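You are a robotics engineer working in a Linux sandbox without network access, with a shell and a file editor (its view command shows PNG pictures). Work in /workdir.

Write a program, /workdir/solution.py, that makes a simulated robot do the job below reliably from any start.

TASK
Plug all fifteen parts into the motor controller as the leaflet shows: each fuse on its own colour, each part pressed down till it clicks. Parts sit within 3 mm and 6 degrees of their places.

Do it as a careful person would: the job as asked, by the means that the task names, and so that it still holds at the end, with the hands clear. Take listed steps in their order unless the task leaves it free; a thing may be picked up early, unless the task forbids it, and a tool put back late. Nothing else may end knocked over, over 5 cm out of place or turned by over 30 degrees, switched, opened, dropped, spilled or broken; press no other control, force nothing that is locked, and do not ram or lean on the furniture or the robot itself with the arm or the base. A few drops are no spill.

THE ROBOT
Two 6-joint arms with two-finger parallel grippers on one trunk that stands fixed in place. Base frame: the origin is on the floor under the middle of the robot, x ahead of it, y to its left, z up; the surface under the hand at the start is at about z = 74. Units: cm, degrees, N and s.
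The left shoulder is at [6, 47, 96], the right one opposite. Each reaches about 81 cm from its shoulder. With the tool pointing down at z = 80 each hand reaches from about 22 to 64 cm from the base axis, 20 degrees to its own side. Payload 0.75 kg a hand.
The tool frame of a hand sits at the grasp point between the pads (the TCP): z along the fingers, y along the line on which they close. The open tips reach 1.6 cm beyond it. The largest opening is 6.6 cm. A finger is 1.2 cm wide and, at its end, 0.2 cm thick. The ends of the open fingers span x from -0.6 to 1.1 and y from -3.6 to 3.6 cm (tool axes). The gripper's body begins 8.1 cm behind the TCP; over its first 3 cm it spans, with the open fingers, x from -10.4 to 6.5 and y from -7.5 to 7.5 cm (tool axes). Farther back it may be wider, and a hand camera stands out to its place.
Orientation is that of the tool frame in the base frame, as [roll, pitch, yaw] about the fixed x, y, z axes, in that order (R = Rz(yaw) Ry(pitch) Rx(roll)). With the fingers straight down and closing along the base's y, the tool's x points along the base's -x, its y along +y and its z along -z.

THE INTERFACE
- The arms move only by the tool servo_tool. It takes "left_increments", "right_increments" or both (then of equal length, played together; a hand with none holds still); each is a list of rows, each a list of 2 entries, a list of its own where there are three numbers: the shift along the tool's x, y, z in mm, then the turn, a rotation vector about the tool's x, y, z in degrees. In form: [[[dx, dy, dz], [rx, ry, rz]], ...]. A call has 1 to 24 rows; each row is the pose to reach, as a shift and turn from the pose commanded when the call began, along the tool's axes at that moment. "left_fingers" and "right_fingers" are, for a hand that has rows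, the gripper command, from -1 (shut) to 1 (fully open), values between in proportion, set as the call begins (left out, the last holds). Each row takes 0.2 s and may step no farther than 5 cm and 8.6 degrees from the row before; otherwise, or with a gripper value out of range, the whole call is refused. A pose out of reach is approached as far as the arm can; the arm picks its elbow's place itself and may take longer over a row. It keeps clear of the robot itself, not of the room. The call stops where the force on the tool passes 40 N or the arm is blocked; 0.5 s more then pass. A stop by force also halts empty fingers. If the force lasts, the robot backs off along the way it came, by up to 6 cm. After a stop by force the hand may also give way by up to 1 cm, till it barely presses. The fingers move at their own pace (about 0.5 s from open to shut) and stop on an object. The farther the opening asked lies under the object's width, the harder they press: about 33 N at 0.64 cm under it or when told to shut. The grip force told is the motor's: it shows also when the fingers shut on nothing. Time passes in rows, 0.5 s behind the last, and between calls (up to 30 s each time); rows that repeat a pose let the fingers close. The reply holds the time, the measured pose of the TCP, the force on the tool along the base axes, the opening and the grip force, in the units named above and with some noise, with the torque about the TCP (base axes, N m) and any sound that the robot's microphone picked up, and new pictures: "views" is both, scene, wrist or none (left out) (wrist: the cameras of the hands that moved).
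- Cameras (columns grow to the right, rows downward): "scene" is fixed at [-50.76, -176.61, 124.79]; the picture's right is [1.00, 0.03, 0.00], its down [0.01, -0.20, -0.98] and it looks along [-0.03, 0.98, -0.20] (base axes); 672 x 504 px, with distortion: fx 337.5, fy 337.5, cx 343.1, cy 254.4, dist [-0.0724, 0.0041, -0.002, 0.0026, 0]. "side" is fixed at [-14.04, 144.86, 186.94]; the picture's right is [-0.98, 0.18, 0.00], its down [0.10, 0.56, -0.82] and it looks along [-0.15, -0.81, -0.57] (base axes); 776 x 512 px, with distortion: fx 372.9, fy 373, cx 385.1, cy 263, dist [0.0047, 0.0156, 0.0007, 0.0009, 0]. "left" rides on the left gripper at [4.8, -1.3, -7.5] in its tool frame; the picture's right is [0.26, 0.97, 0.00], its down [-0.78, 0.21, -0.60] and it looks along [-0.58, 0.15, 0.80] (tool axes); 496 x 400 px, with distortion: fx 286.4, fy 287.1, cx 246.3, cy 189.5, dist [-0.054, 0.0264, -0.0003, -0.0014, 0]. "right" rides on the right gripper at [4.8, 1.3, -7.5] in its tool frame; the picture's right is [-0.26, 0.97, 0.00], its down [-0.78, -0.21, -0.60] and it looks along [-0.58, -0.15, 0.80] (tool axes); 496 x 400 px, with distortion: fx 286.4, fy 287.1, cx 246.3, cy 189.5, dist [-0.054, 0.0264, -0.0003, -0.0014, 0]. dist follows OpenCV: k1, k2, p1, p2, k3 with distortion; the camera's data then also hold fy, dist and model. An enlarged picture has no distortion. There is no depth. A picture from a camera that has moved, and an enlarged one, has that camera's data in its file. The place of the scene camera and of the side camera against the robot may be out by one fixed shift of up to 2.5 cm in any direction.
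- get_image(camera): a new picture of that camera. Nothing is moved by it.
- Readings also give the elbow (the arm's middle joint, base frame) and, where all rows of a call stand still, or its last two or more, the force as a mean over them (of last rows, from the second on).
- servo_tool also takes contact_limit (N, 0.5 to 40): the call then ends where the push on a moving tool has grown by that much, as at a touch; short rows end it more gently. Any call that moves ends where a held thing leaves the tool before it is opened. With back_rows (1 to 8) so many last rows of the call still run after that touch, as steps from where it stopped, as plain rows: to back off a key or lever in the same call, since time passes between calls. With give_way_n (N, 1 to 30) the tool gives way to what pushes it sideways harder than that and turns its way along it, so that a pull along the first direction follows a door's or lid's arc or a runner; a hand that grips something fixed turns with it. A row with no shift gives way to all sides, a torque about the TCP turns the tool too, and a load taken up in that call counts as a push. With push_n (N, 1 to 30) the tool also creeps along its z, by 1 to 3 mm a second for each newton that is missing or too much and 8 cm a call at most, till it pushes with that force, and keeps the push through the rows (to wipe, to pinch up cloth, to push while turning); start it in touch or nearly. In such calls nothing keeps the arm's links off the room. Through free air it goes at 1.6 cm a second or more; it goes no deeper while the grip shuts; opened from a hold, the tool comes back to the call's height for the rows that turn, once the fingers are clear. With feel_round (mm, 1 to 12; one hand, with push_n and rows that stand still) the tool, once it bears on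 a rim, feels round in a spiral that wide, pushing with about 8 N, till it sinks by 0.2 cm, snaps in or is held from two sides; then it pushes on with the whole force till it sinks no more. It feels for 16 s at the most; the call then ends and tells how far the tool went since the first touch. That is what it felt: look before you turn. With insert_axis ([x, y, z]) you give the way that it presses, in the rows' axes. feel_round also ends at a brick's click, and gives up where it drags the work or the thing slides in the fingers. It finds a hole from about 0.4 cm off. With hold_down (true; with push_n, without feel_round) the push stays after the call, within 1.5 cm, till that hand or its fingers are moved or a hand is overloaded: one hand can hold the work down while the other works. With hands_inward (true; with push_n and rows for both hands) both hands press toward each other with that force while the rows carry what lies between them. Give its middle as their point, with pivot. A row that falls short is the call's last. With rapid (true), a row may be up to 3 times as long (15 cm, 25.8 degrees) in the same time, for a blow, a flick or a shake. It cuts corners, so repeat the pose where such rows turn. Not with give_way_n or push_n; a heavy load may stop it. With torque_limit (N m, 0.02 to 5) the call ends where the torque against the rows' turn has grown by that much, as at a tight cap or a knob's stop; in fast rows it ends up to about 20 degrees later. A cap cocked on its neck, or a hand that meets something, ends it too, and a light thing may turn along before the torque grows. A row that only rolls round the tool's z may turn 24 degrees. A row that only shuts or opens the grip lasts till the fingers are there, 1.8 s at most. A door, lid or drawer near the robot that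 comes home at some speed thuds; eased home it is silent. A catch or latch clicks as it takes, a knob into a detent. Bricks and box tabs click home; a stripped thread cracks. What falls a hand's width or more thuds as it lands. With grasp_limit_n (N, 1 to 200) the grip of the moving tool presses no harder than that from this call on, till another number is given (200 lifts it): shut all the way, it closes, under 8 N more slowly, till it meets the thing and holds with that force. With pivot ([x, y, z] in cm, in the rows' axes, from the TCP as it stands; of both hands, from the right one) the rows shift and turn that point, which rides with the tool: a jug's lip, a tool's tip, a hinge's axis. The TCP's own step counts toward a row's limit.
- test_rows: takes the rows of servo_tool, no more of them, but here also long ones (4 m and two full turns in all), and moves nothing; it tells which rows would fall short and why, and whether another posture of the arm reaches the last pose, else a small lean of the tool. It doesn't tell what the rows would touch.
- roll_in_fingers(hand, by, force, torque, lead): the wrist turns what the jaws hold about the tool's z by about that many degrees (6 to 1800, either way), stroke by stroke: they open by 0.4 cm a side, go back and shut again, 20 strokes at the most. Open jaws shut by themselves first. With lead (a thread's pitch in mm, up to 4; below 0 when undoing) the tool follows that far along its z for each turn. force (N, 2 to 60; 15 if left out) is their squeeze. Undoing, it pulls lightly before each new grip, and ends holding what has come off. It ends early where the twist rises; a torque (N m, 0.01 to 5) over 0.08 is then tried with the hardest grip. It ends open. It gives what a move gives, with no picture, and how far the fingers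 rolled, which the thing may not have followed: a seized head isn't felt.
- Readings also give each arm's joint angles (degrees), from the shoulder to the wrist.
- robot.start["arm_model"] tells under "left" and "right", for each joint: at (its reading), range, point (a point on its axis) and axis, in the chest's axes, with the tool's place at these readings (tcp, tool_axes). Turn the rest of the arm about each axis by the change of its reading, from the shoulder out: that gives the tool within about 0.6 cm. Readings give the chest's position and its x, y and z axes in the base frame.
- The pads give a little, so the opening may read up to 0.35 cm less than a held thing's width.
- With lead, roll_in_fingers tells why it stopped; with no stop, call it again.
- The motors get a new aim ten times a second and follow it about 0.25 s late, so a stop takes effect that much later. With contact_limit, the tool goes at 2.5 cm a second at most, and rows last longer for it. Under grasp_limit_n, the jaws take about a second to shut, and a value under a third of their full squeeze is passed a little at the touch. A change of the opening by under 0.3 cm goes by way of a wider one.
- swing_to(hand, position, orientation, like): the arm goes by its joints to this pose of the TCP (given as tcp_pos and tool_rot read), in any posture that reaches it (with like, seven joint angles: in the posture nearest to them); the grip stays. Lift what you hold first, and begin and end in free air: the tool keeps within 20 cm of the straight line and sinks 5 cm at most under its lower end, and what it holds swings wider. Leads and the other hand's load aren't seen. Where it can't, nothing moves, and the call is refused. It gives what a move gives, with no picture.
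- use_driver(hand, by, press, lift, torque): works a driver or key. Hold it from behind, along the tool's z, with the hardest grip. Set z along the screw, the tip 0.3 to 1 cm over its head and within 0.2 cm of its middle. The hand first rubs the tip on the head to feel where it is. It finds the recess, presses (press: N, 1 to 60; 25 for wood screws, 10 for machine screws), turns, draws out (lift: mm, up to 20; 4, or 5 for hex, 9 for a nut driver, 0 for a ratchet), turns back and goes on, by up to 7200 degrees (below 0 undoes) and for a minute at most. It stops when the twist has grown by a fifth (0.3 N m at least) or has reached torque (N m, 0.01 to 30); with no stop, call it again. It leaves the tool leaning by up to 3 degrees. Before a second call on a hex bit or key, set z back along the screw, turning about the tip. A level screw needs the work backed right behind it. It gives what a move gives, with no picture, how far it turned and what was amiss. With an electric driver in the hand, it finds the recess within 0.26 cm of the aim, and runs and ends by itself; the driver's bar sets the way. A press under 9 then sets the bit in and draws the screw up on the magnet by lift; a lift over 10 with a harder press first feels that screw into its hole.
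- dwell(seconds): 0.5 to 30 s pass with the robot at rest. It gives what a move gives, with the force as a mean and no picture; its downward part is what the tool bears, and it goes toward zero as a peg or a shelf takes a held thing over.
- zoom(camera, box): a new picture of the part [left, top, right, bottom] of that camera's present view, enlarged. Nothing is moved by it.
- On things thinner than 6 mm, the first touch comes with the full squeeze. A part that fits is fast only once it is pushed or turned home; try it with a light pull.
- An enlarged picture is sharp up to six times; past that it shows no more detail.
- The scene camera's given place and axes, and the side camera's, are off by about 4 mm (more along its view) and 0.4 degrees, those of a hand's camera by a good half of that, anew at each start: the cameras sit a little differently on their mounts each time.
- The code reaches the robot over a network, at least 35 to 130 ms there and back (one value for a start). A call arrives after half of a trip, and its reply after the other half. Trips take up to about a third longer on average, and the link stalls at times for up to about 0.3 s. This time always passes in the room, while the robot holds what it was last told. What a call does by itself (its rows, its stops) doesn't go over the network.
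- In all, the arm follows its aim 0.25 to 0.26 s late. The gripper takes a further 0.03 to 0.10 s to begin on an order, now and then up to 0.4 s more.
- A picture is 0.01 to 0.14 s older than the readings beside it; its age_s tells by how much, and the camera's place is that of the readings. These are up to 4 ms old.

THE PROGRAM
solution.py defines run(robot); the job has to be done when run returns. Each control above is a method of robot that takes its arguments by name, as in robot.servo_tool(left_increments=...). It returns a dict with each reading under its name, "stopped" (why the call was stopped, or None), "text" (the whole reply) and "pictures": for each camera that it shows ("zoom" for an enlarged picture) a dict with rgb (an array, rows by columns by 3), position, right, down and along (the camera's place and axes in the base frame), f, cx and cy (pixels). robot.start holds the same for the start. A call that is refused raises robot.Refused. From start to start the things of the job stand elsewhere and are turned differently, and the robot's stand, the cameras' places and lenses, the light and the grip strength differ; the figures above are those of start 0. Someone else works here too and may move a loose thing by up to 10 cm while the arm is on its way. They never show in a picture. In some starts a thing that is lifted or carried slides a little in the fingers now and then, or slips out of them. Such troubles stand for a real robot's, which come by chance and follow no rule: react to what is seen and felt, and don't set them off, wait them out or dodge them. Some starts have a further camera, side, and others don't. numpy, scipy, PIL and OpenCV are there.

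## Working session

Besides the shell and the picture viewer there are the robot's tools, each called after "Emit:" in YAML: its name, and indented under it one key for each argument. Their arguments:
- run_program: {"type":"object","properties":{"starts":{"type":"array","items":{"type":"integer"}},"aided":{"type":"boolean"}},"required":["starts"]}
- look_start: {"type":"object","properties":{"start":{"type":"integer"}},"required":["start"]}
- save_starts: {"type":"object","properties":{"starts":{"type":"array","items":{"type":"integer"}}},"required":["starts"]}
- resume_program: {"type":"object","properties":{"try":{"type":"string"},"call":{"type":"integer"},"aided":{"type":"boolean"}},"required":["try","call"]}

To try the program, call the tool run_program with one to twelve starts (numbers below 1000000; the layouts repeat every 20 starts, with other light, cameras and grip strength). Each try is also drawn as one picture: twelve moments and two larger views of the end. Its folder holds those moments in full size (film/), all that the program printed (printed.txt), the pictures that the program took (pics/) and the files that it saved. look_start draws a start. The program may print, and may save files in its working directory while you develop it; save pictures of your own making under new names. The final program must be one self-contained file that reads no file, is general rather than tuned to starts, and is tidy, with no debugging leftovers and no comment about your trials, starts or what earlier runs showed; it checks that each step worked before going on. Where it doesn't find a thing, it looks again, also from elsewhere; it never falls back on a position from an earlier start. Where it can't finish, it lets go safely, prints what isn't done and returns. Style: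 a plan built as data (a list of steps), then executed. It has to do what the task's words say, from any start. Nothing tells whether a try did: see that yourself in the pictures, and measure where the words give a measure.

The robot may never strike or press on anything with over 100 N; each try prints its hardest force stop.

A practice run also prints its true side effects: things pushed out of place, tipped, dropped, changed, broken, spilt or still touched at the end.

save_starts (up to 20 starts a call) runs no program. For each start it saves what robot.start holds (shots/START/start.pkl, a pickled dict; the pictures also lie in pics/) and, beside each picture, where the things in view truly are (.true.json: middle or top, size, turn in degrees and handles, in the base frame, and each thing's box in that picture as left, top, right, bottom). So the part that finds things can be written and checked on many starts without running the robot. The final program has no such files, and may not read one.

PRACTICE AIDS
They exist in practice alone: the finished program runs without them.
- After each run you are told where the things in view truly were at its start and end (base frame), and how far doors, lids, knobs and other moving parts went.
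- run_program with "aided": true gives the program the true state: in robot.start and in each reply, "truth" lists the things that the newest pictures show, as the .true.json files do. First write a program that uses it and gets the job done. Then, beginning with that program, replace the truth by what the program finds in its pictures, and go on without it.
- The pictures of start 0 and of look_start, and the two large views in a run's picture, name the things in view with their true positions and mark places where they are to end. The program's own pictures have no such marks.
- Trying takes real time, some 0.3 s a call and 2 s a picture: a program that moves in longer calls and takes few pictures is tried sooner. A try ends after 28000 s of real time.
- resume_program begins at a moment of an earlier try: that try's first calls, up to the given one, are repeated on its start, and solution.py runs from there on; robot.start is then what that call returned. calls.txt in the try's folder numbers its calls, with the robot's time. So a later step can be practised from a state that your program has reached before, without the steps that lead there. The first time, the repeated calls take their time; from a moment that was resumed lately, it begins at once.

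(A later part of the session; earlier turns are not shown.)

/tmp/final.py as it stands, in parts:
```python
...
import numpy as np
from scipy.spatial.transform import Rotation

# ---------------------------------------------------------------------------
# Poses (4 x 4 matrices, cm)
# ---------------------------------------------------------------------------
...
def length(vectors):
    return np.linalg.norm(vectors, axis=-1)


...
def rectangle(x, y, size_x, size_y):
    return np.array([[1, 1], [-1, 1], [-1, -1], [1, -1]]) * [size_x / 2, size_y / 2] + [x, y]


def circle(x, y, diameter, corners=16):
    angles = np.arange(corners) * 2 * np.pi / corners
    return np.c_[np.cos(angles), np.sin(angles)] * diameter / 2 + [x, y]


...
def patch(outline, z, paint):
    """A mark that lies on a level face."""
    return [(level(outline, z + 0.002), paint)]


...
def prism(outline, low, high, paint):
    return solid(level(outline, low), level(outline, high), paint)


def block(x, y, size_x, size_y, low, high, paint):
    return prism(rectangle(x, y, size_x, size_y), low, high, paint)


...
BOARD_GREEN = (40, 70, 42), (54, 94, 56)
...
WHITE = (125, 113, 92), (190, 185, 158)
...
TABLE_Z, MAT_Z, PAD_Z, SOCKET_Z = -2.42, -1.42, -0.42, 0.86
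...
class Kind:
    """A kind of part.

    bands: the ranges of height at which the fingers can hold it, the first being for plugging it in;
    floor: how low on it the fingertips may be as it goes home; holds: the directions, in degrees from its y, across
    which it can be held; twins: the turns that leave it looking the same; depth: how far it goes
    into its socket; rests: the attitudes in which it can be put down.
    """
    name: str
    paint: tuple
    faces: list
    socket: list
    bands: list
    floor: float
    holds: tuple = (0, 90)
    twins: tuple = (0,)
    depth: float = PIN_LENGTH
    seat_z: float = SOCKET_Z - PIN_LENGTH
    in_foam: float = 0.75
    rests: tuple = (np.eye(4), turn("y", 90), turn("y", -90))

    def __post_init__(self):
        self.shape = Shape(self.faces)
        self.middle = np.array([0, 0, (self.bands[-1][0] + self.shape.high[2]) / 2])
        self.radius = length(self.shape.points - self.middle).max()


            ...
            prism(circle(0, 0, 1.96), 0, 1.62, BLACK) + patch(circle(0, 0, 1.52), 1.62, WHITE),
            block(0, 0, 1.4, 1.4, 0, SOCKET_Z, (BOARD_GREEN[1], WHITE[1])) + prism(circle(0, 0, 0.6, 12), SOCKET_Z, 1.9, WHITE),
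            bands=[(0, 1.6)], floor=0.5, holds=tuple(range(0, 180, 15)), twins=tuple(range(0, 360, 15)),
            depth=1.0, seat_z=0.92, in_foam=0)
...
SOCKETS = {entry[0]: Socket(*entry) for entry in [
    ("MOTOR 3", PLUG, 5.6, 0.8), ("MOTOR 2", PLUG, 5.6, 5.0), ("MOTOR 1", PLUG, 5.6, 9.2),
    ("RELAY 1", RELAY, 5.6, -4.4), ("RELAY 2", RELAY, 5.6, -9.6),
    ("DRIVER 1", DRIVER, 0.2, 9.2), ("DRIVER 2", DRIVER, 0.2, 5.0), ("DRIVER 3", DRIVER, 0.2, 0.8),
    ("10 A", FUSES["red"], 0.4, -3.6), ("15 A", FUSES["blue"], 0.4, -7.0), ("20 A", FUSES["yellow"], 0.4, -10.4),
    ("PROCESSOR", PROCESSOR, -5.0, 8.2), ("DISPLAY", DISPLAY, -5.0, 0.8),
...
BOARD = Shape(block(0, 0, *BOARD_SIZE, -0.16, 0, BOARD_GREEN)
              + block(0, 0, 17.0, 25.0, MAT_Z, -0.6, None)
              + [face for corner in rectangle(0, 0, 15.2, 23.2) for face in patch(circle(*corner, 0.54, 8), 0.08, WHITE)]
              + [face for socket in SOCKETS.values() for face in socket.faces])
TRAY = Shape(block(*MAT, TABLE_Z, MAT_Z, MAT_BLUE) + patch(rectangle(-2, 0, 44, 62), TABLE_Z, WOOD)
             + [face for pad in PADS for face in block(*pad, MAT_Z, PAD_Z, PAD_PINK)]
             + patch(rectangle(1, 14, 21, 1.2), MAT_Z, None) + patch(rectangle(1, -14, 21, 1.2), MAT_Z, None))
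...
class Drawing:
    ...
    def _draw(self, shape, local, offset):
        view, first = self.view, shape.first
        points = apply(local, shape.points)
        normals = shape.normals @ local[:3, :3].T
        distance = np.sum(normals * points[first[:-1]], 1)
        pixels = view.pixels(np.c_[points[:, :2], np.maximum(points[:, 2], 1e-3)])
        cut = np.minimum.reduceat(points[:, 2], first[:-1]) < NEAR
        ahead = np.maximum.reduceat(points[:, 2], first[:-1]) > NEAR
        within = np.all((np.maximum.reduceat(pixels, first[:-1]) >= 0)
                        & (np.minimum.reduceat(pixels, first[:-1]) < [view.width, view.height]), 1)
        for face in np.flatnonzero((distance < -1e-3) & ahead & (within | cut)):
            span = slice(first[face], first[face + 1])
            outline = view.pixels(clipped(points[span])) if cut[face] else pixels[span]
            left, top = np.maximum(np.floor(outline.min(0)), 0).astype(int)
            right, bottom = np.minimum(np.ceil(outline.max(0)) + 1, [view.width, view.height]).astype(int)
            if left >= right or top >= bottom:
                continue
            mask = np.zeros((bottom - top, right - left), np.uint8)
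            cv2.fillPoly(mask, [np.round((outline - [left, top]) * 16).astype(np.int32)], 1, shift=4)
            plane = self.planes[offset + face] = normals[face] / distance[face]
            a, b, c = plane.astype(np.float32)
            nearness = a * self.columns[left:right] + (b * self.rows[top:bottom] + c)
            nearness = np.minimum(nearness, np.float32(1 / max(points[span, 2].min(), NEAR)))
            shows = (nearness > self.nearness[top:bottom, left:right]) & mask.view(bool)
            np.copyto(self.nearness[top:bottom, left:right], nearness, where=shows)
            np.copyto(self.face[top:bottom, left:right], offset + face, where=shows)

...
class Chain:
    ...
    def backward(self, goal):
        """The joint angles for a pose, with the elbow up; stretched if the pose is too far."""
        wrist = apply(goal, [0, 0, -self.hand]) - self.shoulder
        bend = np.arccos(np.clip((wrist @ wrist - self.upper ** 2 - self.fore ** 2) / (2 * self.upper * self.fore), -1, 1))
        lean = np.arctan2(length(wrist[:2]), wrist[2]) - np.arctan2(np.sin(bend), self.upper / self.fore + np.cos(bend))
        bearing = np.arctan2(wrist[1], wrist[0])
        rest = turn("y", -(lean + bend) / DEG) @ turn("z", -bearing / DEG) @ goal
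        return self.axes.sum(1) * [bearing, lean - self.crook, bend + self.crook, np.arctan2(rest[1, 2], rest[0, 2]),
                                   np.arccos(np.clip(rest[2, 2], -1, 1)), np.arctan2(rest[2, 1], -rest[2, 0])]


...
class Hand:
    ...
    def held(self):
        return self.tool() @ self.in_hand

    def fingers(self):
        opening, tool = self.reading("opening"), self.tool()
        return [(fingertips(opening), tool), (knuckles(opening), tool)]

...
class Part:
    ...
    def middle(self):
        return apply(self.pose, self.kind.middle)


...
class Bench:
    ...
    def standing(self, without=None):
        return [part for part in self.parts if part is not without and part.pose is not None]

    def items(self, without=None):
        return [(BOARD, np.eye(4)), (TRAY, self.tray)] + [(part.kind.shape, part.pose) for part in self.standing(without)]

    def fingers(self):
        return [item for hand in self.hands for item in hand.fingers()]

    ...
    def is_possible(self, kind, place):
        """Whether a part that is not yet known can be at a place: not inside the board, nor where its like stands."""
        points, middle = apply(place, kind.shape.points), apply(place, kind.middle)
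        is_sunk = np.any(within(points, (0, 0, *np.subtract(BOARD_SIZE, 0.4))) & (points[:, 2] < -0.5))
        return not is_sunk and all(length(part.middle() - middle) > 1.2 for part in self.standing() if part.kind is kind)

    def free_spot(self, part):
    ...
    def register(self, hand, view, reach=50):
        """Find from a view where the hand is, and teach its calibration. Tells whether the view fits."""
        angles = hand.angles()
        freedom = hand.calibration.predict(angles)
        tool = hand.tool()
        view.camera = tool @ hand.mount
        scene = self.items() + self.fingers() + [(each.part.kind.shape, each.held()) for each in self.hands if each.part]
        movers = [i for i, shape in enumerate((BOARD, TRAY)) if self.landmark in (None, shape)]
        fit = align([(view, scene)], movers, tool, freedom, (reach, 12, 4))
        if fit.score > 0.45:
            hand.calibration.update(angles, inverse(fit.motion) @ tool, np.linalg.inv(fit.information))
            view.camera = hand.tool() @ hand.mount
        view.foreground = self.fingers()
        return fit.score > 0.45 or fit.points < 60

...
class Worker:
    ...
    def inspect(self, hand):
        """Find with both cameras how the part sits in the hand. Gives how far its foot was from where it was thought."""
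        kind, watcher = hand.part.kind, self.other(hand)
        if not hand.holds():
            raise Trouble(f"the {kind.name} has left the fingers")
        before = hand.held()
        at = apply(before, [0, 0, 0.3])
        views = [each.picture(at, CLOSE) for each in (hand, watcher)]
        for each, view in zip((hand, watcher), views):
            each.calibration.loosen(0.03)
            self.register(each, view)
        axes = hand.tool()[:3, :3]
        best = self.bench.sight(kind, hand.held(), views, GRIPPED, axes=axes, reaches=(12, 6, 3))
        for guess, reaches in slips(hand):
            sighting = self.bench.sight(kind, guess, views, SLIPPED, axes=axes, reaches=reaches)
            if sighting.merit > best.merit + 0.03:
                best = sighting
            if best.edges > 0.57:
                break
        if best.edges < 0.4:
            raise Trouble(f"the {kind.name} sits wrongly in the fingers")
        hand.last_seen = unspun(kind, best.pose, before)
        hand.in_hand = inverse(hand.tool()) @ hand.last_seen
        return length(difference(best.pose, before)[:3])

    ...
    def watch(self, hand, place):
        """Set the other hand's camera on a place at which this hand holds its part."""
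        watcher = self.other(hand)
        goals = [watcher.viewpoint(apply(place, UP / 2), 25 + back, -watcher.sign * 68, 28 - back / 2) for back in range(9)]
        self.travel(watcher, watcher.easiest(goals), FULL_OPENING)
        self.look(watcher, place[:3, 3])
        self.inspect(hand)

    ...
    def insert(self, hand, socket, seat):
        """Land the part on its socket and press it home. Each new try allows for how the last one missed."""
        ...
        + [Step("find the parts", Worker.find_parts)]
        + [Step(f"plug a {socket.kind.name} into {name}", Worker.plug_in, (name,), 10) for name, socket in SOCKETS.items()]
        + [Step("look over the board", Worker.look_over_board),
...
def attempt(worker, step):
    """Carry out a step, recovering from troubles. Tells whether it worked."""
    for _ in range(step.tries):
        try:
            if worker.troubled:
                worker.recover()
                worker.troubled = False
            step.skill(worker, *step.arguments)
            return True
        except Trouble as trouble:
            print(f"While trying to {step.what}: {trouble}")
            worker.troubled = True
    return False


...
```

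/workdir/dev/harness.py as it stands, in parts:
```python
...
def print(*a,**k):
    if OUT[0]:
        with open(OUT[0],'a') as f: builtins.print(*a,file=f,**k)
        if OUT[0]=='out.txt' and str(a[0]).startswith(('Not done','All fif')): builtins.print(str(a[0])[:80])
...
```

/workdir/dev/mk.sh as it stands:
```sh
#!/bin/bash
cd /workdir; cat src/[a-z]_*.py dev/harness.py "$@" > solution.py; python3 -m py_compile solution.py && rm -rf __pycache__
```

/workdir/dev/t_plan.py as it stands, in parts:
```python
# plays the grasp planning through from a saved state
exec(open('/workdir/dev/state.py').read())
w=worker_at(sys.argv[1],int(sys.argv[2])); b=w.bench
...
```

```bash
cd /workdir && python3 - <<'E'
import sys; sys.path.insert(0,'/workdir/dev'); from ed import Ed
with Ed('a') as e:
    e.s='''"""Plug the fifteen parts into the motor controller, in the leaflet's order.

The arms are soft and read their poses wrongly by more than a socket allows, so all work goes by sight: a model of
the kit is fitted to the pictures of the hands' cameras, which tells where the hands and the parts truly are.
One hand takes a part and brings it to its socket, by way of the mat if it needs another grasp there. The other
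hand's camera watches while the part is stroked into its slot and pressed till it clicks. The plan is at the end.
"""

'''+e.s
    e.rep("import Rotation\n\n#","import Rotation\n\n\n#")
with Ed('b') as e:
    e.rep("""            block(0, 0, 1.4, 1.4, 0, SOCKET_Z, (BOARD_GREEN[1], WHITE[1])) + prism(circle(0, 0, 0.6, 12), SOCKET_Z, 1.9, WHITE),""",
"""            block(0, 0, 1.4, 1.4, 0, SOCKET_Z, (BOARD_GREEN[1], WHITE[1]))
            + prism(circle(0, 0, 0.6, 12), SOCKET_Z, 1.9, WHITE),""")
    e.rep("""[face for corner in rectangle(0, 0, 15.2, 23.2) for face in patch(circle(*corner, 0.54, 8), 0.08, WHITE)]""",
"""[face for screw in rectangle(0, 0, 15.2, 23.2) for face in patch(circle(*screw, 0.54, 8), 0.08, WHITE)]""")
    e.cut("    bands: the ranges of height",'    """\n    name: str',"""    bands: the ranges of height at which the fingers can hold it, the first being for plugging it in
    floor: how low on it the fingertips may be as it goes home
    holds: the directions, in degrees from its y, across which it can be held
    twins: the turns that leave it looking the same
    depth: how far it goes into its socket
    rests: the attitudes in which it can be put down
""")
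with Ed('c') as e:
    e.s='\n\n'+e.s.strip('\n')+'\n'
    e.rep("""        within = np.all((np.maximum.reduceat(pixels, first[:-1]) >= 0)
                        & (np""","""        in_view = np.all((np.maximum.reduceat(pixels, first[:-1]) >= 0)
                         & (np""")
    e.rep("(within | cut)","(in_view | cut)")
with Ed('d') as e:
    e.rep("""        bend = np.arccos(np.clip((wrist @ wrist - self.upper ** 2 - self.fore ** 2) / (2 * self.upper * self.fore), -1, 1))
        lean = np.arctan2(length(wrist[:2]), wrist[2]) - np.arctan2(np.sin(bend), self.upper / self.fore + np.cos(bend))
""","""        upper, fore = self.upper, self.fore
        bend = np.arccos(np.clip((wrist @ wrist - upper ** 2 - fore ** 2) / (2 * upper * fore), -1, 1))
        lean = np.arctan2(length(wrist[:2]), wrist[2]) - np.arctan2(np.sin(bend), upper / fore + np.cos(bend))
""")
with Ed('e') as e:
    e.rep("""        return [(BOARD, np.eye(4)), (TRAY, self.tray)] + [(part.kind.shape, part.pose) for part in self.standing(without)]
""","""        parts = [(part.kind.shape, part.pose) for part in self.standing(without)]
        return [(BOARD, np.eye(4)), (TRAY, self.tray)] + parts
""")
    e.rep("""        return not is_sunk and all(length(part.middle() - middle) > 1.2 for part in self.standing() if part.kind is kind)
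""","""        is_taken = any(length(part.middle() - middle) < 1.2 for part in self.standing() if part.kind is kind)
        return not (is_sunk or is_taken)
""")
    e.rep("""        scene = self.items() + self.fingers() + [(each.part.kind.shape, each.held()) for each in self.hands if each.part]
""","""        held = [(each.part.kind.shape, each.held()) for each in self.hands if each.part]
        scene = self.items() + self.fingers() + held
""")
with Ed('g') as e:
    e.rep("Gives how far its foot was from where it was thought.","Gives how far that is from what was thought.")
    e.rep("""28 - back / 2) for back in range(9)]""","""28 - back / 2)
                 for back in range(9)]""")
with Ed('h') as e:
    e.rep("""Worker.plug_in, (name,), 10) for name, socket in SOCKETS.items()]""","""Worker.plug_in, (name,), tries=10)
           for name, socket in SOCKETS.items()]""")
    e.rep("except Trouble as trouble:","except (Trouble, cv2.error, np.linalg.LinAlgError) as trouble:")
E
cat src/[a-z]_*.py > /tmp/final.py; awk 'length>120' /tmp/final.py | wc -l; python3 - <<'E'
import re
s=open('/tmp/final.py').read()
print([m.start() for m in re.finditer(r'\n\n\n\n',s)], re.findall(r'[^\n]\n\n?# -{20}-*\n# [A-Z]',s))
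E
dev/mk.sh
```

```text
0
[] []
```

Emit:
run_program:
  starts: [64,65,66,67,68,69,70,71,72,73,74,81]

```text
start 64: the program ran to its end; ended at 987 s after 812 calls; force stops 0; side effects: none; picture: runs/044_start64/film.png
truly, at the start (base frame, cm): processor module middle [49.0, -24.2, 76.1], turned -90.0 degrees; display module middle [63.0, 24.5, 76.2], turned -90.0 degrees; driver module middle [56.0, 26.9, 76.4], turned -90.0 degrees; driver module middle [56.0, 21.6, 76.4], turned -90.0 degrees; driver module middle [56.0, 16.3, 76.4], turned -90.0 degrees; terminal plug middle [63.0, -22.6, 76.5], turned -90.0 degrees; plug-in relay middle [49.0, 25.0, 77.3], turned -90.0 degrees; plug-in relay middle [49.0, 17.5, 77.3], turned -90.0 degrees; encoder knob middle [63.0, 17.0, 76.8], turned -90.0 degrees; red patch lead middle [44.9, -58.8, 74.3]; controller main board middle [55.0, -0.5, 76.7], turned -90.0 degrees; red patch plug middle [54.9, -63.3, 74.6], turned -90.0 degrees; controller kit board middle [56.0, -0.5, 75.0], turned -90.0 degrees; small black lid middle [46.8, 35.4, 75.8], turned -90.0 degrees
truly, at the end (base frame, cm): processor module middle [49.5, 7.9, 77.4], turned -90.0 degrees; display module middle [49.5, 0.4, 77.5], turned -90.0 degrees; driver module middle [54.7, 8.8, 77.7], turned -90.0 degrees; driver module middle [54.7, 4.6, 77.7], turned -90.0 degrees; driver module middle [54.7, 0.4, 77.7], turned -90.0 degrees; terminal plug middle [60.1, 0.4, 77.8], turned -90.0 degrees; terminal plug middle [60.0, 4.6, 77.8], turned -90.0 degrees; terminal plug middle [60.1, 8.8, 77.8], turned -89.0 degrees; plug-in relay middle [60.1, -4.8, 78.6], turned -89.0 degrees; plug-in relay middle [60.0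, -10.0, 78.6], turned -90.0 degrees; red fuse middle [54.8, -4.0, 77.6], turned -90.0 degrees; blue fuse middle [54.8, -7.4, 77.6], turned -90.0 degrees; yellow fuse middle [54.8, -10.8, 77.6], turned -90.0 degrees; encoder knob middle [49.5, -5.4, 78.1], turned -90.0 degrees; encoder knob middle [49.5, -10.2, 78.1], turned -90.0 degrees; small black lid middle [46.8, 35.4, 75.8], turned -90.0 degrees
All fifteen parts have clicked home.
calls 813 real 2140 cpu 132 clicks 15

start 65: the program ran to its end; ended at 1023 s after 802 calls; force stops 0; side effects: none; picture: runs/044_start65/film.png
truly, at the start (base frame, cm): processor module middle [49.0, -24.3, 76.1], turned -90.0 degrees; display module middle [63.0, 24.5, 76.2], turned -90.0 degrees; driver module middle [56.0, 26.9, 76.4], turned -90.0 degrees; driver module middle [56.0, 21.6, 76.4], turned -90.0 degrees; driver module middle [56.0, 16.3, 76.4], turned -90.0 degrees; terminal plug middle [63.0, -17.3, 76.5], turned -90.0 degrees; terminal plug middle [63.0, -22.6, 76.5], turned -90.0 degrees; terminal plug middle [63.0, -27.9, 76.5], turned -90.0 degrees; plug-in relay middle [49.0, 25.0, 77.3], turned -90.0 degrees; plug-in relay middle [49.0, 17.5, 77.3], turned -90.0 degrees; red fuse middle [56.0, -22.6, 76.2], turned -90.0 degrees; blue fuse middle [56.0, -27.9, 76.2], turned -90.0 degrees; yellow fuse middle [56.0, -17.3, 76.2], turned -90.0 degrees; encoder knob middle [63.0, 17.0, 76.8], turned -90.0 degrees; encoder knob middle [49.0, -17.3, 76.8], turned -90.0 degrees; controller main board middle [55.0, -0.5, 76.7], turned -90.0 degrees
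truly, at the end (base frame, cm): processor module middle [49.7, 8.0, 77.5], turned -91.0 degrees; display module middle [49.6, 0.5, 77.5], turned -90.0 degrees; driver module middle [54.9, 8.9, 77.7], turned -91.0 degrees; driver module middle [54.9, 4.7, 77.7], turned -91.0 degrees; driver module middle [54.8, 0.5, 77.7], turned -91.0 degrees; terminal plug middle [60.2, 0.4, 77.8], turned -91.0 degrees; terminal plug middle [60.3, 4.6, 77.8], turned -90.0 degrees; terminal plug middle [60.3, 8.8, 77.8], turned -91.0 degrees; plug-in relay middle [60.2, -4.8, 78.6], turned -90.0 degrees; plug-in relay middle [60.1, -10.0, 78.6], turned -91.0 degrees; red fuse middle [55.0, -3.9, 77.6], turned -91.0 degrees; blue fuse middle [54.9, -7.3, 77.5], turned -91.0 degrees; yellow fuse middle [54.9, -10.7, 77.6], turned -91.0 degrees; encoder knob middle [49.6, -5.3, 78.1], turned -90.0 degrees; encoder knob middle [49.5, -10.1, 78.1], turned -90.0 degrees; small black lid middle [46.8, 35.4, 75.8], turned -90.0 degrees
All fifteen parts have clicked home.
calls 803 real 2166 cpu 135 clicks 15

start 66: the program ran to its end; ended at 1026 s after 812 calls; force stops 0; side effects: none; picture: runs/044_start66/film.png
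truly, at the start (base frame, cm): processor module middle [49.0, -24.2, 76.1], turned -90.0 degrees; display module middle [63.0, 24.5, 76.2], turned -90.0 degrees; driver module middle [56.0, 26.9, 76.4], turned -90.0 degrees; driver module middle [56.0, 21.6, 76.4], turned -90.0 degrees; driver module middle [56.0, 16.3, 76.4], turned -90.0 degrees; terminal plug middle [63.0, -17.3, 76.5], turned -90.0 degrees; terminal plug middle [63.0, -22.6, 76.5], turned -90.0 degrees; terminal plug middle [63.0, -27.9, 76.5], turned -90.0 degrees; plug-in relay middle [49.0, 25.0, 77.3], turned -90.0 degrees; plug-in relay middle [49.0, 17.5, 77.3], turned -90.0 degrees; red fuse middle [56.0, -22.6, 76.2], turned -90.0 degrees; blue fuse middle [56.0, -27.9, 76.2], turned -90.0 degrees; yellow fuse middle [56.0, -17.3, 76.2], turned -90.0 degrees; encoder knob middle [63.0, 17.0, 76.8], turned -90.0 degrees; encoder knob middle [49.0, -17.3, 76.8], turned -90.0 degrees; black patch lead middle [44.9, -44.3, 74.3]
truly, at the end (base frame, cm): processor module middle [49.5, 8.0, 77.5], turned -90.0 degrees; display module middle [49.5, 0.5, 77.6], turned -90.0 degrees; driver module middle [54.8, 8.9, 77.7], turned -91.0 degrees; driver module middle [54.7, 4.7, 77.7], turned -91.0 degrees; driver module middle [54.7, 0.5, 77.7], turned -91.0 degrees; terminal plug middle [60.1, 0.4, 77.8], turned -91.0 degrees; terminal plug middle [60.1, 4.6, 77.8], turned -91.0 degrees; terminal plug middle [60.2, 8.8, 77.8], turned -90.0 degrees; plug-in relay middle [60.0, -4.8, 78.6], turned -90.0 degrees; plug-in relay middle [60.0, -10.0, 78.6], turned -91.0 degrees; red fuse middle [54.8, -3.9, 77.5], turned -91.0 degrees; blue fuse middle [54.8, -7.3, 77.5], turned -91.0 degrees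; yellow fuse middle [54.7, -10.7, 77.6], turned -91.0 degrees; encoder knob middle [49.4, -5.3, 78.1], turned -90.0 degrees; encoder knob middle [49.4, -10.1, 78.1], turned -90.0 degrees; small black lid middle [46.8, 35.4, 75.8], turned -90.0 degrees
All fifteen parts have clicked home.
calls 813 real 2237 cpu 123 clicks 15

start 67: the program ran to its end; ended at 920 s after 783 calls; force stops 0; side effects: none; picture: runs/044_start67/film.png
truly, at the start (base frame, cm): processor module middle [49.0, -24.3, 76.1], turned -90.0 degrees; display module middle [63.0, 24.5, 76.2], turned -90.0 degrees; driver module middle [56.0, 26.9, 76.4], turned -90.0 degrees; driver module middle [56.0, 21.6, 76.4], turned -90.0 degrees; driver module middle [56.0, 16.3, 76.4], turned -90.0 degrees; terminal plug middle [63.0, -17.3, 76.5], turned -90.0 degrees; terminal plug middle [63.0, -22.6, 76.5], turned -90.0 degrees; terminal plug middle [63.0, -27.9, 76.5], turned -90.0 degrees; plug-in relay middle [49.0, 25.0, 77.3], turned -90.0 degrees; plug-in relay middle [49.0, 17.5, 77.3], turned -90.0 degrees; red fuse middle [56.0, -22.6, 76.2], turned -90.0 degrees; blue fuse middle [56.0, -27.9, 76.2], turned -90.0 degrees; yellow fuse middle [56.0, -17.3, 76.2], turned -90.0 degrees; encoder knob middle [63.0, 17.0, 76.8], turned -90.0 degrees; encoder knob middle [49.0, -17.3, 76.8], turned -90.0 degrees; controller main board middle [55.0, -0.5, 76.7], turned -90.0 degrees
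truly, at the end (base frame, cm): processor module middle [49.6, 7.9, 77.5], turned -90.0 degrees; display module middle [49.6, 0.5, 77.5], turned -90.0 degrees; driver module middle [54.8, 8.9, 77.7], turned -90.0 degrees; driver module middle [54.8, 4.7, 77.7], turned -90.0 degrees; driver module middle [54.8, 0.5, 77.7], turned -90.0 degrees; terminal plug middle [60.2, 0.5, 77.8], turned -90.0 degrees; terminal plug middle [60.2, 4.7, 77.8], turned -90.0 degrees; terminal plug middle [60.2, 8.9, 77.8], turned -90.0 degrees; plug-in relay middle [60.2, -4.7, 78.6], turned -89.0 degrees; plug-in relay middle [60.2, -9.9, 78.6], turned -90.0 degrees; red fuse middle [55.0, -3.9, 77.6], turned -90.0 degrees; blue fuse middle [55.0, -7.3, 77.5], turned -90.0 degrees; yellow fuse middle [55.0, -10.7, 77.6], turned -90.0 degrees; encoder knob middle [49.6, -5.3, 78.1], turned -90.0 degrees; encoder knob middle [49.6, -10.1, 78.1], turned -90.0 degrees; small black lid middle [46.8, 35.4, 75.8], turned -90.0 degrees
All fifteen parts have clicked home.
calls 784 real 2059 cpu 133 clicks 15

start 68: the program ran to its end; ended at 1020 s after 818 calls; force stops 0; side effects: none; picture: runs/044_start68/film.png
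truly, at the start (base frame, cm): processor module middle [49.0, -24.3, 76.1], turned -90.0 degrees; display module middle [63.0, 24.5, 76.2], turned -90.0 degrees; driver module middle [56.0, 26.9, 76.4], turned -90.0 degrees; driver module middle [56.0, 21.6, 76.4], turned -90.0 degrees; driver module middle [56.0, 16.3, 76.4], turned -90.0 degrees; terminal plug middle [63.0, -17.3, 76.5], turned -90.0 degrees; terminal plug middle [63.0, -22.6, 76.5], turned -90.0 degrees; terminal plug middle [63.0, -27.9, 76.5], turned -90.0 degrees; plug-in relay middle [49.0, 25.0, 77.3], turned -90.0 degrees; plug-in relay middle [49.0, 17.5, 77.3], turned -90.0 degrees; red fuse middle [56.0, -22.6, 76.2], turned -90.0 degrees; blue fuse middle [56.0, -27.9, 76.2], turned -90.0 degrees; yellow fuse middle [56.0, -17.3, 76.2], turned -90.0 degrees; encoder knob middle [63.0, 17.0, 76.8], turned -90.0 degrees; encoder knob middle [49.0, -17.3, 76.8], turned -90.0 degrees; small black lid middle [46.8, 35.4, 75.8], turned -90.0 degrees
truly, at the end (base frame, cm): processor module middle [49.6, 7.9, 77.5], turned -90.0 degrees; display module middle [49.5, 0.4, 77.5], turned -90.0 degrees; driver module middle [54.8, 8.8, 77.7], turned -90.0 degrees; driver module middle [54.8, 4.6, 77.7], turned -91.0 degrees; driver module middle [54.7, 0.4, 77.7], turned -91.0 degrees; terminal plug middle [60.1, 0.3, 77.8], turned -91.0 degrees; terminal plug middle [60.2, 4.6, 77.9], turned -91.0 degrees; terminal plug middle [60.2, 8.7, 77.8], turned -90.0 degrees; plug-in relay middle [60.0, -4.8, 78.6], turned -90.0 degrees; plug-in relay middle [60.0, -10.0, 78.6], turned -91.0 degrees; red fuse middle [54.8, -4.0, 77.6], turned -91.0 degrees; blue fuse middle [54.8, -7.4, 77.6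], turned -91.0 degrees; yellow fuse middle [54.7, -10.8, 77.6], turned -91.0 degrees; encoder knob middle [49.4, -5.4, 78.1], turned -90.0 degrees; encoder knob middle [49.4, -10.2, 78.1], turned -91.0 degrees; small black lid middle [46.8, 35.4, 75.8], turned -90.0 degrees
All fifteen parts have clicked home.
calls 819 real 2305 cpu 147 clicks 15

start 69: the program ran to its end; ended at 1091 s after 847 calls; force stops 0; side effects: none; picture: runs/044_start69/film.png
truly, at the start (base frame, cm): processor module middle [49.0, -24.3, 76.1], turned -90.0 degrees; display module middle [63.0, 24.5, 76.2], turned -90.0 degrees; driver module middle [56.0, 26.9, 76.4], turned -90.0 degrees; driver module middle [56.0, 21.6, 76.4], turned -90.0 degrees; driver module middle [56.0, 16.3, 76.4], turned -90.0 degrees; terminal plug middle [63.0, -17.3, 76.5], turned -90.0 degrees; terminal plug middle [63.0, -22.6, 76.5], turned -90.0 degrees; terminal plug middle [63.0, -27.9, 76.5], turned -90.0 degrees; plug-in relay middle [49.0, 25.0, 77.3], turned -90.0 degrees; plug-in relay middle [49.0, 17.5, 77.3], turned -90.0 degrees; red fuse middle [56.0, -22.6, 76.2], turned -90.0 degrees; blue fuse middle [56.0, -27.9, 76.2], turned -90.0 degrees; yellow fuse middle [56.0, -17.3, 76.2], turned -90.0 degrees; encoder knob middle [63.0, 17.0, 76.8], turned -90.0 degrees; encoder knob middle [49.0, -17.3, 76.8], turned -90.0 degrees; controller main board middle [55.0, -0.5, 76.7], turned -90.0 degrees
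truly, at the end (base frame, cm): processor module middle [49.7, 7.9, 77.5], turned -91.0 degrees; display module middle [49.6, 0.4, 77.5], turned -90.0 degrees; driver module middle [54.9, 8.8, 77.7], turned -91.0 degrees; driver module middle [54.9, 4.6, 77.7], turned -91.0 degrees; driver module middle [54.8, 0.4, 77.7], turned -91.0 degrees; terminal plug middle [60.2, 0.3, 77.8], turned -91.0 degrees; terminal plug middle [60.3, 4.5, 77.8], turned -91.0 degrees; terminal plug middle [60.3, 8.7, 77.8], turned -92.0 degrees; plug-in relay middle [60.1, -4.9, 78.6], turned -91.0 degrees; plug-in relay middle [60.0, -10.1, 78.7], turned -91.0 degrees; red fuse middle [54.9, -4.1, 77.6], turned -91.0 degrees; blue fuse middle [54.9, -7.5, 77.5], turned -91.0 degrees; yellow fuse middle [54.8, -10.9, 77.6], turned -91.0 degrees; encoder knob middle [49.5, -5.4, 78.1], turned -90.0 degrees; encoder knob middle [49.5, -10.2, 78.1], turned -90.0 degrees; small black lid middle [46.8, 35.4, 75.8], turned -90.0 degrees
All fifteen parts have clicked home.
calls 848 real 2396 cpu 160 clicks 15

start 70: the program ran to its end; ended at 925 s after 816 calls; force stops 0; side effects: none; picture: runs/044_start70/film.png
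truly, at the start (base frame, cm): processor module middle [49.0, -24.3, 76.1], turned -90.0 degrees; display module middle [63.0, 24.5, 76.2], turned -90.0 degrees; driver module middle [56.0, 26.9, 76.4], turned -90.0 degrees; driver module middle [56.0, 21.6, 76.4], turned -90.0 degrees; driver module middle [56.0, 16.3, 76.4], turned -90.0 degrees; terminal plug middle [63.0, -17.3, 76.5], turned -90.0 degrees; terminal plug middle [63.0, -22.6, 76.5], turned -90.0 degrees; terminal plug middle [63.0, -27.9, 76.5], turned -90.0 degrees; plug-in relay middle [49.0, 25.0, 77.3], turned -90.0 degrees; plug-in relay middle [49.0, 17.5, 77.3], turned -90.0 degrees; red fuse middle [56.0, -22.6, 76.2], turned -90.0 degrees; blue fuse middle [56.0, -27.9, 76.2], turned -90.0 degrees; yellow fuse middle [56.0, -17.3, 76.2], turned -90.0 degrees; encoder knob middle [63.0, 17.0, 76.8], turned -90.0 degrees; encoder knob middle [49.0, -17.3, 76.8], turned -90.0 degrees; cup carrier middle [52.5, 59.5, 76.9], turned -90.0 degrees
truly, at the end (base frame, cm): processor module middle [49.6, 8.0, 77.4], turned -90.0 degrees; display module middle [49.6, 0.5, 77.5], turned -90.0 degrees; driver module middle [54.8, 9.0, 77.7], turned -90.0 degrees; driver module middle [54.8, 4.8, 77.7], turned -90.0 degrees; driver module middle [54.8, 0.5, 77.7], turned -89.0 degrees; terminal plug middle [60.2, 0.5, 77.8], turned -90.0 degrees; terminal plug middle [60.2, 4.7, 77.8], turned -90.0 degrees; terminal plug middle [60.2, 8.9, 77.8], turned -91.0 degrees; plug-in relay middle [60.2, -4.6, 78.7], turned -90.0 degrees; plug-in relay middle [60.2, -9.9, 78.6], turned -90.0 degrees; red fuse middle [54.9, -3.9, 77.6], turned -90.0 degrees; blue fuse middle [55.0, -7.3, 77.5], turned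 -90.0 degrees; yellow fuse middle [55.0, -10.7, 77.6], turned -90.0 degrees; encoder knob middle [49.6, -5.3, 78.1], turned -88.0 degrees; encoder knob middle [49.6, -10.1, 78.1], turned -89.0 degrees; small black lid middle [46.8, 35.4, 75.8], turned -90.0 degrees
All fifteen parts have clicked home.
calls 817 real 2008 cpu 125 clicks 15

start 71: the program ran to its end; ended at 956 s after 825 calls; force stops 0; side effects: none; picture: runs/044_start71/film.png
truly, at the start (base frame, cm): processor module middle [49.0, -24.3, 76.1], turned -90.0 degrees; display module middle [63.0, 24.5, 76.2], turned -90.0 degrees; driver module middle [56.0, 26.9, 76.4], turned -90.0 degrees; driver module middle [56.0, 21.6, 76.4], turned -90.0 degrees; driver module middle [56.0, 16.3, 76.4], turned -90.0 degrees; terminal plug middle [63.0, -17.3, 76.5], turned -90.0 degrees; terminal plug middle [63.0, -22.6, 76.5], turned -90.0 degrees; terminal plug middle [63.0, -27.9, 76.5], turned -90.0 degrees; plug-in relay middle [49.0, 25.0, 77.3], turned -90.0 degrees; plug-in relay middle [49.0, 17.5, 77.3], turned -90.0 degrees; red fuse middle [56.0, -22.6, 76.2], turned -90.0 degrees; blue fuse middle [56.0, -27.9, 76.2], turned -90.0 degrees; yellow fuse middle [56.0, -17.3, 76.2], turned -90.0 degrees; encoder knob middle [63.0, 17.0, 76.8], turned -90.0 degrees; encoder knob middle [49.0, -17.3, 76.8], turned -90.0 degrees; controller main board middle [55.0, -0.5, 76.7], turned -90.0 degrees
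truly, at the end (base frame, cm): processor module middle [49.5, 8.0, 77.5], turned -91.0 degrees; display module middle [49.4, 0.5, 77.6], turned -90.0 degrees; driver module middle [54.8, 8.9, 77.7], turned -91.0 degrees; driver module middle [54.7, 4.7, 77.7], turned -91.0 degrees; driver module middle [54.6, 0.5, 77.7], turned -91.0 degrees; terminal plug middle [60.0, 0.4, 77.8], turned -91.0 degrees; terminal plug middle [60.1, 4.6, 77.8], turned -91.0 degrees; terminal plug middle [60.1, 8.8, 77.8], turned -91.0 degrees; plug-in relay middle [60.0, -4.8, 78.6], turned -91.0 degrees; plug-in relay middle [59.9, -10.0, 78.6], turned -91.0 degrees; red fuse middle [54.7, -3.9, 77.5], turned -91.0 degrees; blue fuse middle [54.7, -7.3, 77.6], turned -91.0 degrees; yellow fuse middle [54.7, -10.7, 77.6], turned -91.0 degrees; encoder knob middle [49.4, -5.3, 78.1], turned -89.0 degrees; encoder knob middle [49.3, -10.1, 78.1], turned -91.0 degrees; small black lid middle [46.8, 35.4, 75.8], turned -90.0 degrees
All fifteen parts have clicked home.
calls 826 real 2203 cpu 121 clicks 15

start 72: the program ran to its end; ended at 934 s after 809 calls; force stops 0; side effects: none; picture: runs/044_start72/film.png
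truly, at the start (base frame, cm): processor module middle [49.0, -24.3, 76.1], turned -90.0 degrees; display module middle [63.0, 24.5, 76.2], turned -90.0 degrees; driver module middle [56.0, 26.9, 76.4], turned -90.0 degrees; driver module middle [56.0, 21.6, 76.4], turned -90.0 degrees; driver module middle [56.0, 16.3, 76.4], turned -90.0 degrees; terminal plug middle [63.0, -17.3, 76.5], turned -90.0 degrees; terminal plug middle [63.0, -22.6, 76.5], turned -90.0 degrees; terminal plug middle [63.0, -27.9, 76.5], turned -90.0 degrees; plug-in relay middle [49.0, 25.0, 77.3], turned -90.0 degrees; plug-in relay middle [49.0, 17.5, 77.3], turned -90.0 degrees; red fuse middle [56.0, -22.6, 76.2], turned -90.0 degrees; blue fuse middle [56.0, -27.9, 76.2], turned -90.0 degrees; yellow fuse middle [56.0, -17.3, 76.2], turned -90.0 degrees; encoder knob middle [63.0, 17.0, 76.8], turned -90.0 degrees; encoder knob middle [49.0, -17.3, 76.8], turned -90.0 degrees; controller main board middle [55.0, -0.5, 76.7], turned -90.0 degrees
truly, at the end (base frame, cm): processor module middle [49.8, 7.9, 77.4], turned -91.0 degrees; display module middle [49.6, 0.4, 77.5], turned -91.0 degrees; driver module middle [55.0, 8.7, 77.7], turned -91.0 degrees; driver module middle [54.9, 4.5, 77.7], turned -92.0 degrees; driver module middle [54.8, 0.3, 77.7], turned -91.0 degrees; terminal plug middle [60.2, 0.2, 77.8], turned -91.0 degrees; terminal plug middle [60.3, 4.4, 77.8], turned -91.0 degrees; terminal plug middle [60.4, 8.6, 77.8], turned -93.0 degrees; plug-in relay middle [60.1, -5.0, 78.7], turned -91.0 degrees; plug-in relay middle [59.9, -10.2, 78.7], turned -92.0 degrees; red fuse middle [54.9, -4.1, 77.5], turned -91.0 degrees; blue fuse middle [54.8, -7.5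, 77.5], turned -91.0 degrees; yellow fuse middle [54.7, -10.9, 77.5], turned -91.0 degrees; encoder knob middle [49.5, -5.4, 78.1], turned -91.0 degrees; encoder knob middle [49.4, -10.2, 78.1], turned -91.0 degrees; small black lid middle [46.8, 35.4, 75.8], turned -90.0 degrees
All fifteen parts have clicked home.
calls 810 real 2105 cpu 131 clicks 15

start 73: the program ran to its end; ended at 964 s after 817 calls; force stops 0; side effects: none; picture: runs/044_start73/film.png
truly, at the start (base frame, cm): processor module middle [49.0, -24.3, 76.1], turned -90.0 degrees; display module middle [63.0, 24.5, 76.2], turned -90.0 degrees; terminal plug middle [63.0, -17.3, 76.5], turned -90.0 degrees; terminal plug middle [63.0, -22.6, 76.5], turned -90.0 degrees; terminal plug middle [63.0, -27.9, 76.5], turned -90.0 degrees; plug-in relay middle [49.0, 25.0, 77.3], turned -90.0 degrees; plug-in relay middle [49.0, 17.5, 77.3], turned -90.0 degrees; red fuse middle [56.0, -22.6, 76.2], turned -90.0 degrees; blue fuse middle [56.0, -27.9, 76.2], turned -90.0 degrees; yellow fuse middle [56.0, -17.3, 76.2], turned -90.0 degrees; encoder knob middle [49.0, -17.3, 76.8], turned -90.0 degrees; cup carrier middle [52.5, 59.5, 76.9], turned -90.0 degrees; cup practice board middle [56.0, 61.0, 75.5], turned -90.0 degrees; small black lid middle [47.5, 44.7, 75.8], turned -90.0 degrees; carrier handle middle [66.5, 59.5, 81.1], turned -90.0 degrees; small black lid middle [59.0, 45.0, 75.8], turned -90.0 degrees
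truly, at the end (base frame, cm): processor module middle [49.8, 7.9, 77.4], turned -91.0 degrees; display module middle [49.6, 0.4, 77.5], turned -91.0 degrees; driver module middle [55.0, 8.7, 77.7], turned -91.0 degrees; driver module middle [54.9, 4.5, 77.7], turned -91.0 degrees; driver module middle [54.8, 0.3, 77.7], turned -91.0 degrees; terminal plug middle [60.2, 0.1, 77.8], turned -91.0 degrees; terminal plug middle [60.3, 4.4, 77.8], turned -91.0 degrees; terminal plug middle [60.4, 8.6, 77.8], turned -91.0 degrees; plug-in relay middle [60.1, -5.0, 78.6], turned -91.0 degrees; plug-in relay middle [60.0, -10.2, 78.6], turned -91.0 degrees; red fuse middle [54.9, -4.1, 77.5], turned -91.0 degrees; blue fuse middle [54.8, -7.5, 77.6], turned -91.0 degrees; yellow fuse middle [54.7, -10.9, 77.6], turned -91.0 degrees; encoder knob middle [49.5, -5.4, 78.1], turned -92.0 degrees; encoder knob middle [49.4, -10.2, 78.1], turned -93.0 degrees; small black lid middle [46.8, 35.4, 75.8], turned -90.0 degrees
All fifteen parts have clicked home.
calls 818 real 2215 cpu 127 clicks 15

start 74: the program ran to its end; ended at 980 s after 792 calls; force stops 0; side effects: none; picture: runs/044_start74/film.png
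truly, at the start (base frame, cm): processor module middle [49.0, -24.2, 76.1], turned -90.0 degrees; display module middle [63.0, 24.5, 76.2], turned -90.0 degrees; driver module middle [56.0, 26.9, 76.4], turned -90.0 degrees; driver module middle [56.0, 21.6, 76.4], turned -90.0 degrees; driver module middle [56.0, 16.3, 76.4], turned -90.0 degrees; terminal plug middle [63.0, -17.3, 76.5], turned -90.0 degrees; terminal plug middle [63.0, -27.9, 76.5], turned -90.0 degrees; plug-in relay middle [49.0, 25.0, 77.3], turned -90.0 degrees; plug-in relay middle [49.0, 17.5, 77.3], turned -90.0 degrees; red fuse middle [56.0, -22.6, 76.2], turned -90.0 degrees; blue fuse middle [56.0, -27.9, 76.2], turned -90.0 degrees; yellow fuse middle [56.0, -17.3, 76.2], turned -90.0 degrees; encoder knob middle [63.0, 17.0, 76.8], turned -90.0 degrees; encoder knob middle [49.0, -17.3, 76.8], turned -90.0 degrees; cup carrier middle [52.5, 59.5, 76.9], turned -90.0 degrees; cup practice board middle [56.0, 61.0, 75.5], turned -90.0 degrees
truly, at the end (base frame, cm): processor module middle [49.7, 7.9, 77.4], turned -90.0 degrees; display module middle [49.6, 0.5, 77.5], turned -90.0 degrees; driver module middle [54.9, 8.9, 77.7], turned -90.0 degrees; driver module middle [54.9, 4.7, 77.7], turned -90.0 degrees; driver module middle [54.8, 0.4, 77.7], turned -90.0 degrees; terminal plug middle [60.2, 0.4, 77.8], turned -90.0 degrees; terminal plug middle [60.3, 4.6, 77.8], turned -90.0 degrees; terminal plug middle [60.3, 8.8, 77.8], turned -91.0 degrees; plug-in relay middle [60.2, -4.8, 78.6], turned -90.0 degrees; plug-in relay middle [60.2, -10.0, 78.6], turned -90.0 degrees; red fuse middle [55.0, -4.0, 77.5], turned -90.0 degrees; blue fuse middle [55.0, -7.4, 77.5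], turned -90.0 degrees; yellow fuse middle [54.9, -10.8, 77.6], turned -90.0 degrees; encoder knob middle [49.6, -5.3, 78.1], turned -90.0 degrees; encoder knob middle [49.6, -10.1, 78.1], turned -90.0 degrees; small black lid middle [46.8, 35.4, 75.8], turned -90.0 degrees
All fifteen parts have clicked home.
calls 793 real 2162 cpu 128 clicks 15

start 81: the program ran to its end; ended at 969 s after 804 calls; force stops 0; side effects: none; picture: runs/044_start81/film.png
truly, at the start (base frame, cm): processor module middle [49.0, -24.3, 76.1], turned -90.0 degrees; display module middle [63.0, 24.5, 76.2], turned -90.0 degrees; driver module middle [56.0, 26.9, 76.4], turned -90.0 degrees; driver module middle [56.0, 21.6, 76.4], turned -90.0 degrees; driver module middle [56.0, 16.3, 76.4], turned -90.0 degrees; terminal plug middle [63.0, -17.3, 76.5], turned -90.0 degrees; terminal plug middle [63.0, -22.6, 76.5], turned -90.0 degrees; terminal plug middle [63.0, -27.9, 76.5], turned -90.0 degrees; plug-in relay middle [49.0, 25.0, 77.3], turned -90.0 degrees; plug-in relay middle [49.0, 17.5, 77.3], turned -90.0 degrees; red fuse middle [56.0, -22.6, 76.2], turned -90.0 degrees; blue fuse middle [56.0, -27.9, 76.2], turned -90.0 degrees; yellow fuse middle [56.0, -17.3, 76.2], turned -90.0 degrees; encoder knob middle [63.0, 17.0, 76.8], turned -90.0 degrees; encoder knob middle [49.0, -17.3, 76.8], turned -90.0 degrees; controller main board middle [55.0, -0.5, 76.7], turned -90.0 degrees
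truly, at the end (base frame, cm): processor module middle [49.5, 7.8, 77.5], turned -90.0 degrees; display module middle [49.4, 0.3, 77.5], turned -90.0 degrees; driver module middle [54.7, 8.7, 77.7], turned -90.0 degrees; driver module middle [54.7, 4.5, 77.7], turned -91.0 degrees; driver module middle [54.6, 0.3, 77.7], turned -90.0 degrees; terminal plug middle [60.0, 0.2, 77.8], turned -90.0 degrees; terminal plug middle [60.1, 4.4, 77.8], turned -90.0 degrees; terminal plug middle [60.1, 8.6, 77.8], turned -90.0 degrees; plug-in relay middle [60.0, -5.0, 78.6], turned -90.0 degrees; plug-in relay middle [59.9, -10.2, 78.6], turned -90.0 degrees; red fuse middle [54.8, -4.1, 77.6], turned -90.0 degrees; blue fuse middle [54.7, -7.5, 77.5], turned -90.0 degrees; yellow fuse middle [54.7, -10.9, 77.6], turned -90.0 degrees; encoder knob middle [49.4, -5.5, 78.1], turned -90.0 degrees; encoder knob middle [49.4, -10.3, 78.1], turned -90.0 degrees; small black lid middle [46.8, 35.4, 75.8], turned -90.0 degrees
All fifteen parts have clicked home.
calls 805 real 2098 cpu 124 clicks 15
```

```bash
cd /workdir && cp -r src /tmp/src_044 && grep -E "While|LAID|SILENT|REG-FAILED" runs/044_start*/out.txt | tr -s ' ' | cut -c1-200; cat src/[a-z]_*.py > solution.py && python3 -m py_compile solution.py && rm -rf __pycache__; grep -nE "open\(|pickle|truth|import " solution.py; wc -l solution.py
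```

```text
runs/044_start68/out.txt:800 reg l 0.42 169 [-0. 0.01 -0.01 -0.04 0.01 -0.03] REG-FAILED
runs/044_start69/out.txt:353 reg l 0.40 189 [ 0. -0.01 0.01 -0.02 0.02 0.01] REG-FAILED
runs/044_start69/out.txt:354 reg l 0.41 186 [-0. -0. 0.01 -0.01 0.02 0. ] REG-FAILED
runs/044_start71/out.txt:801 reg l 0.42 172 [-0. 0.01 -0.01 -0.05 -0.01 -0.04] REG-FAILED
runs/044_start73/out.txt:799 reg l 0.43 135 [-0.01 0.01 -0.01 -0.05 0.02 -0.03] REG-FAILED
9:from contextlib import suppress
10:from copy import copy, deepcopy
11:from dataclasses import dataclass
13:import cv2
14:import numpy as np
15:from scipy.spatial.transform import Rotation
2021 solution.py
```

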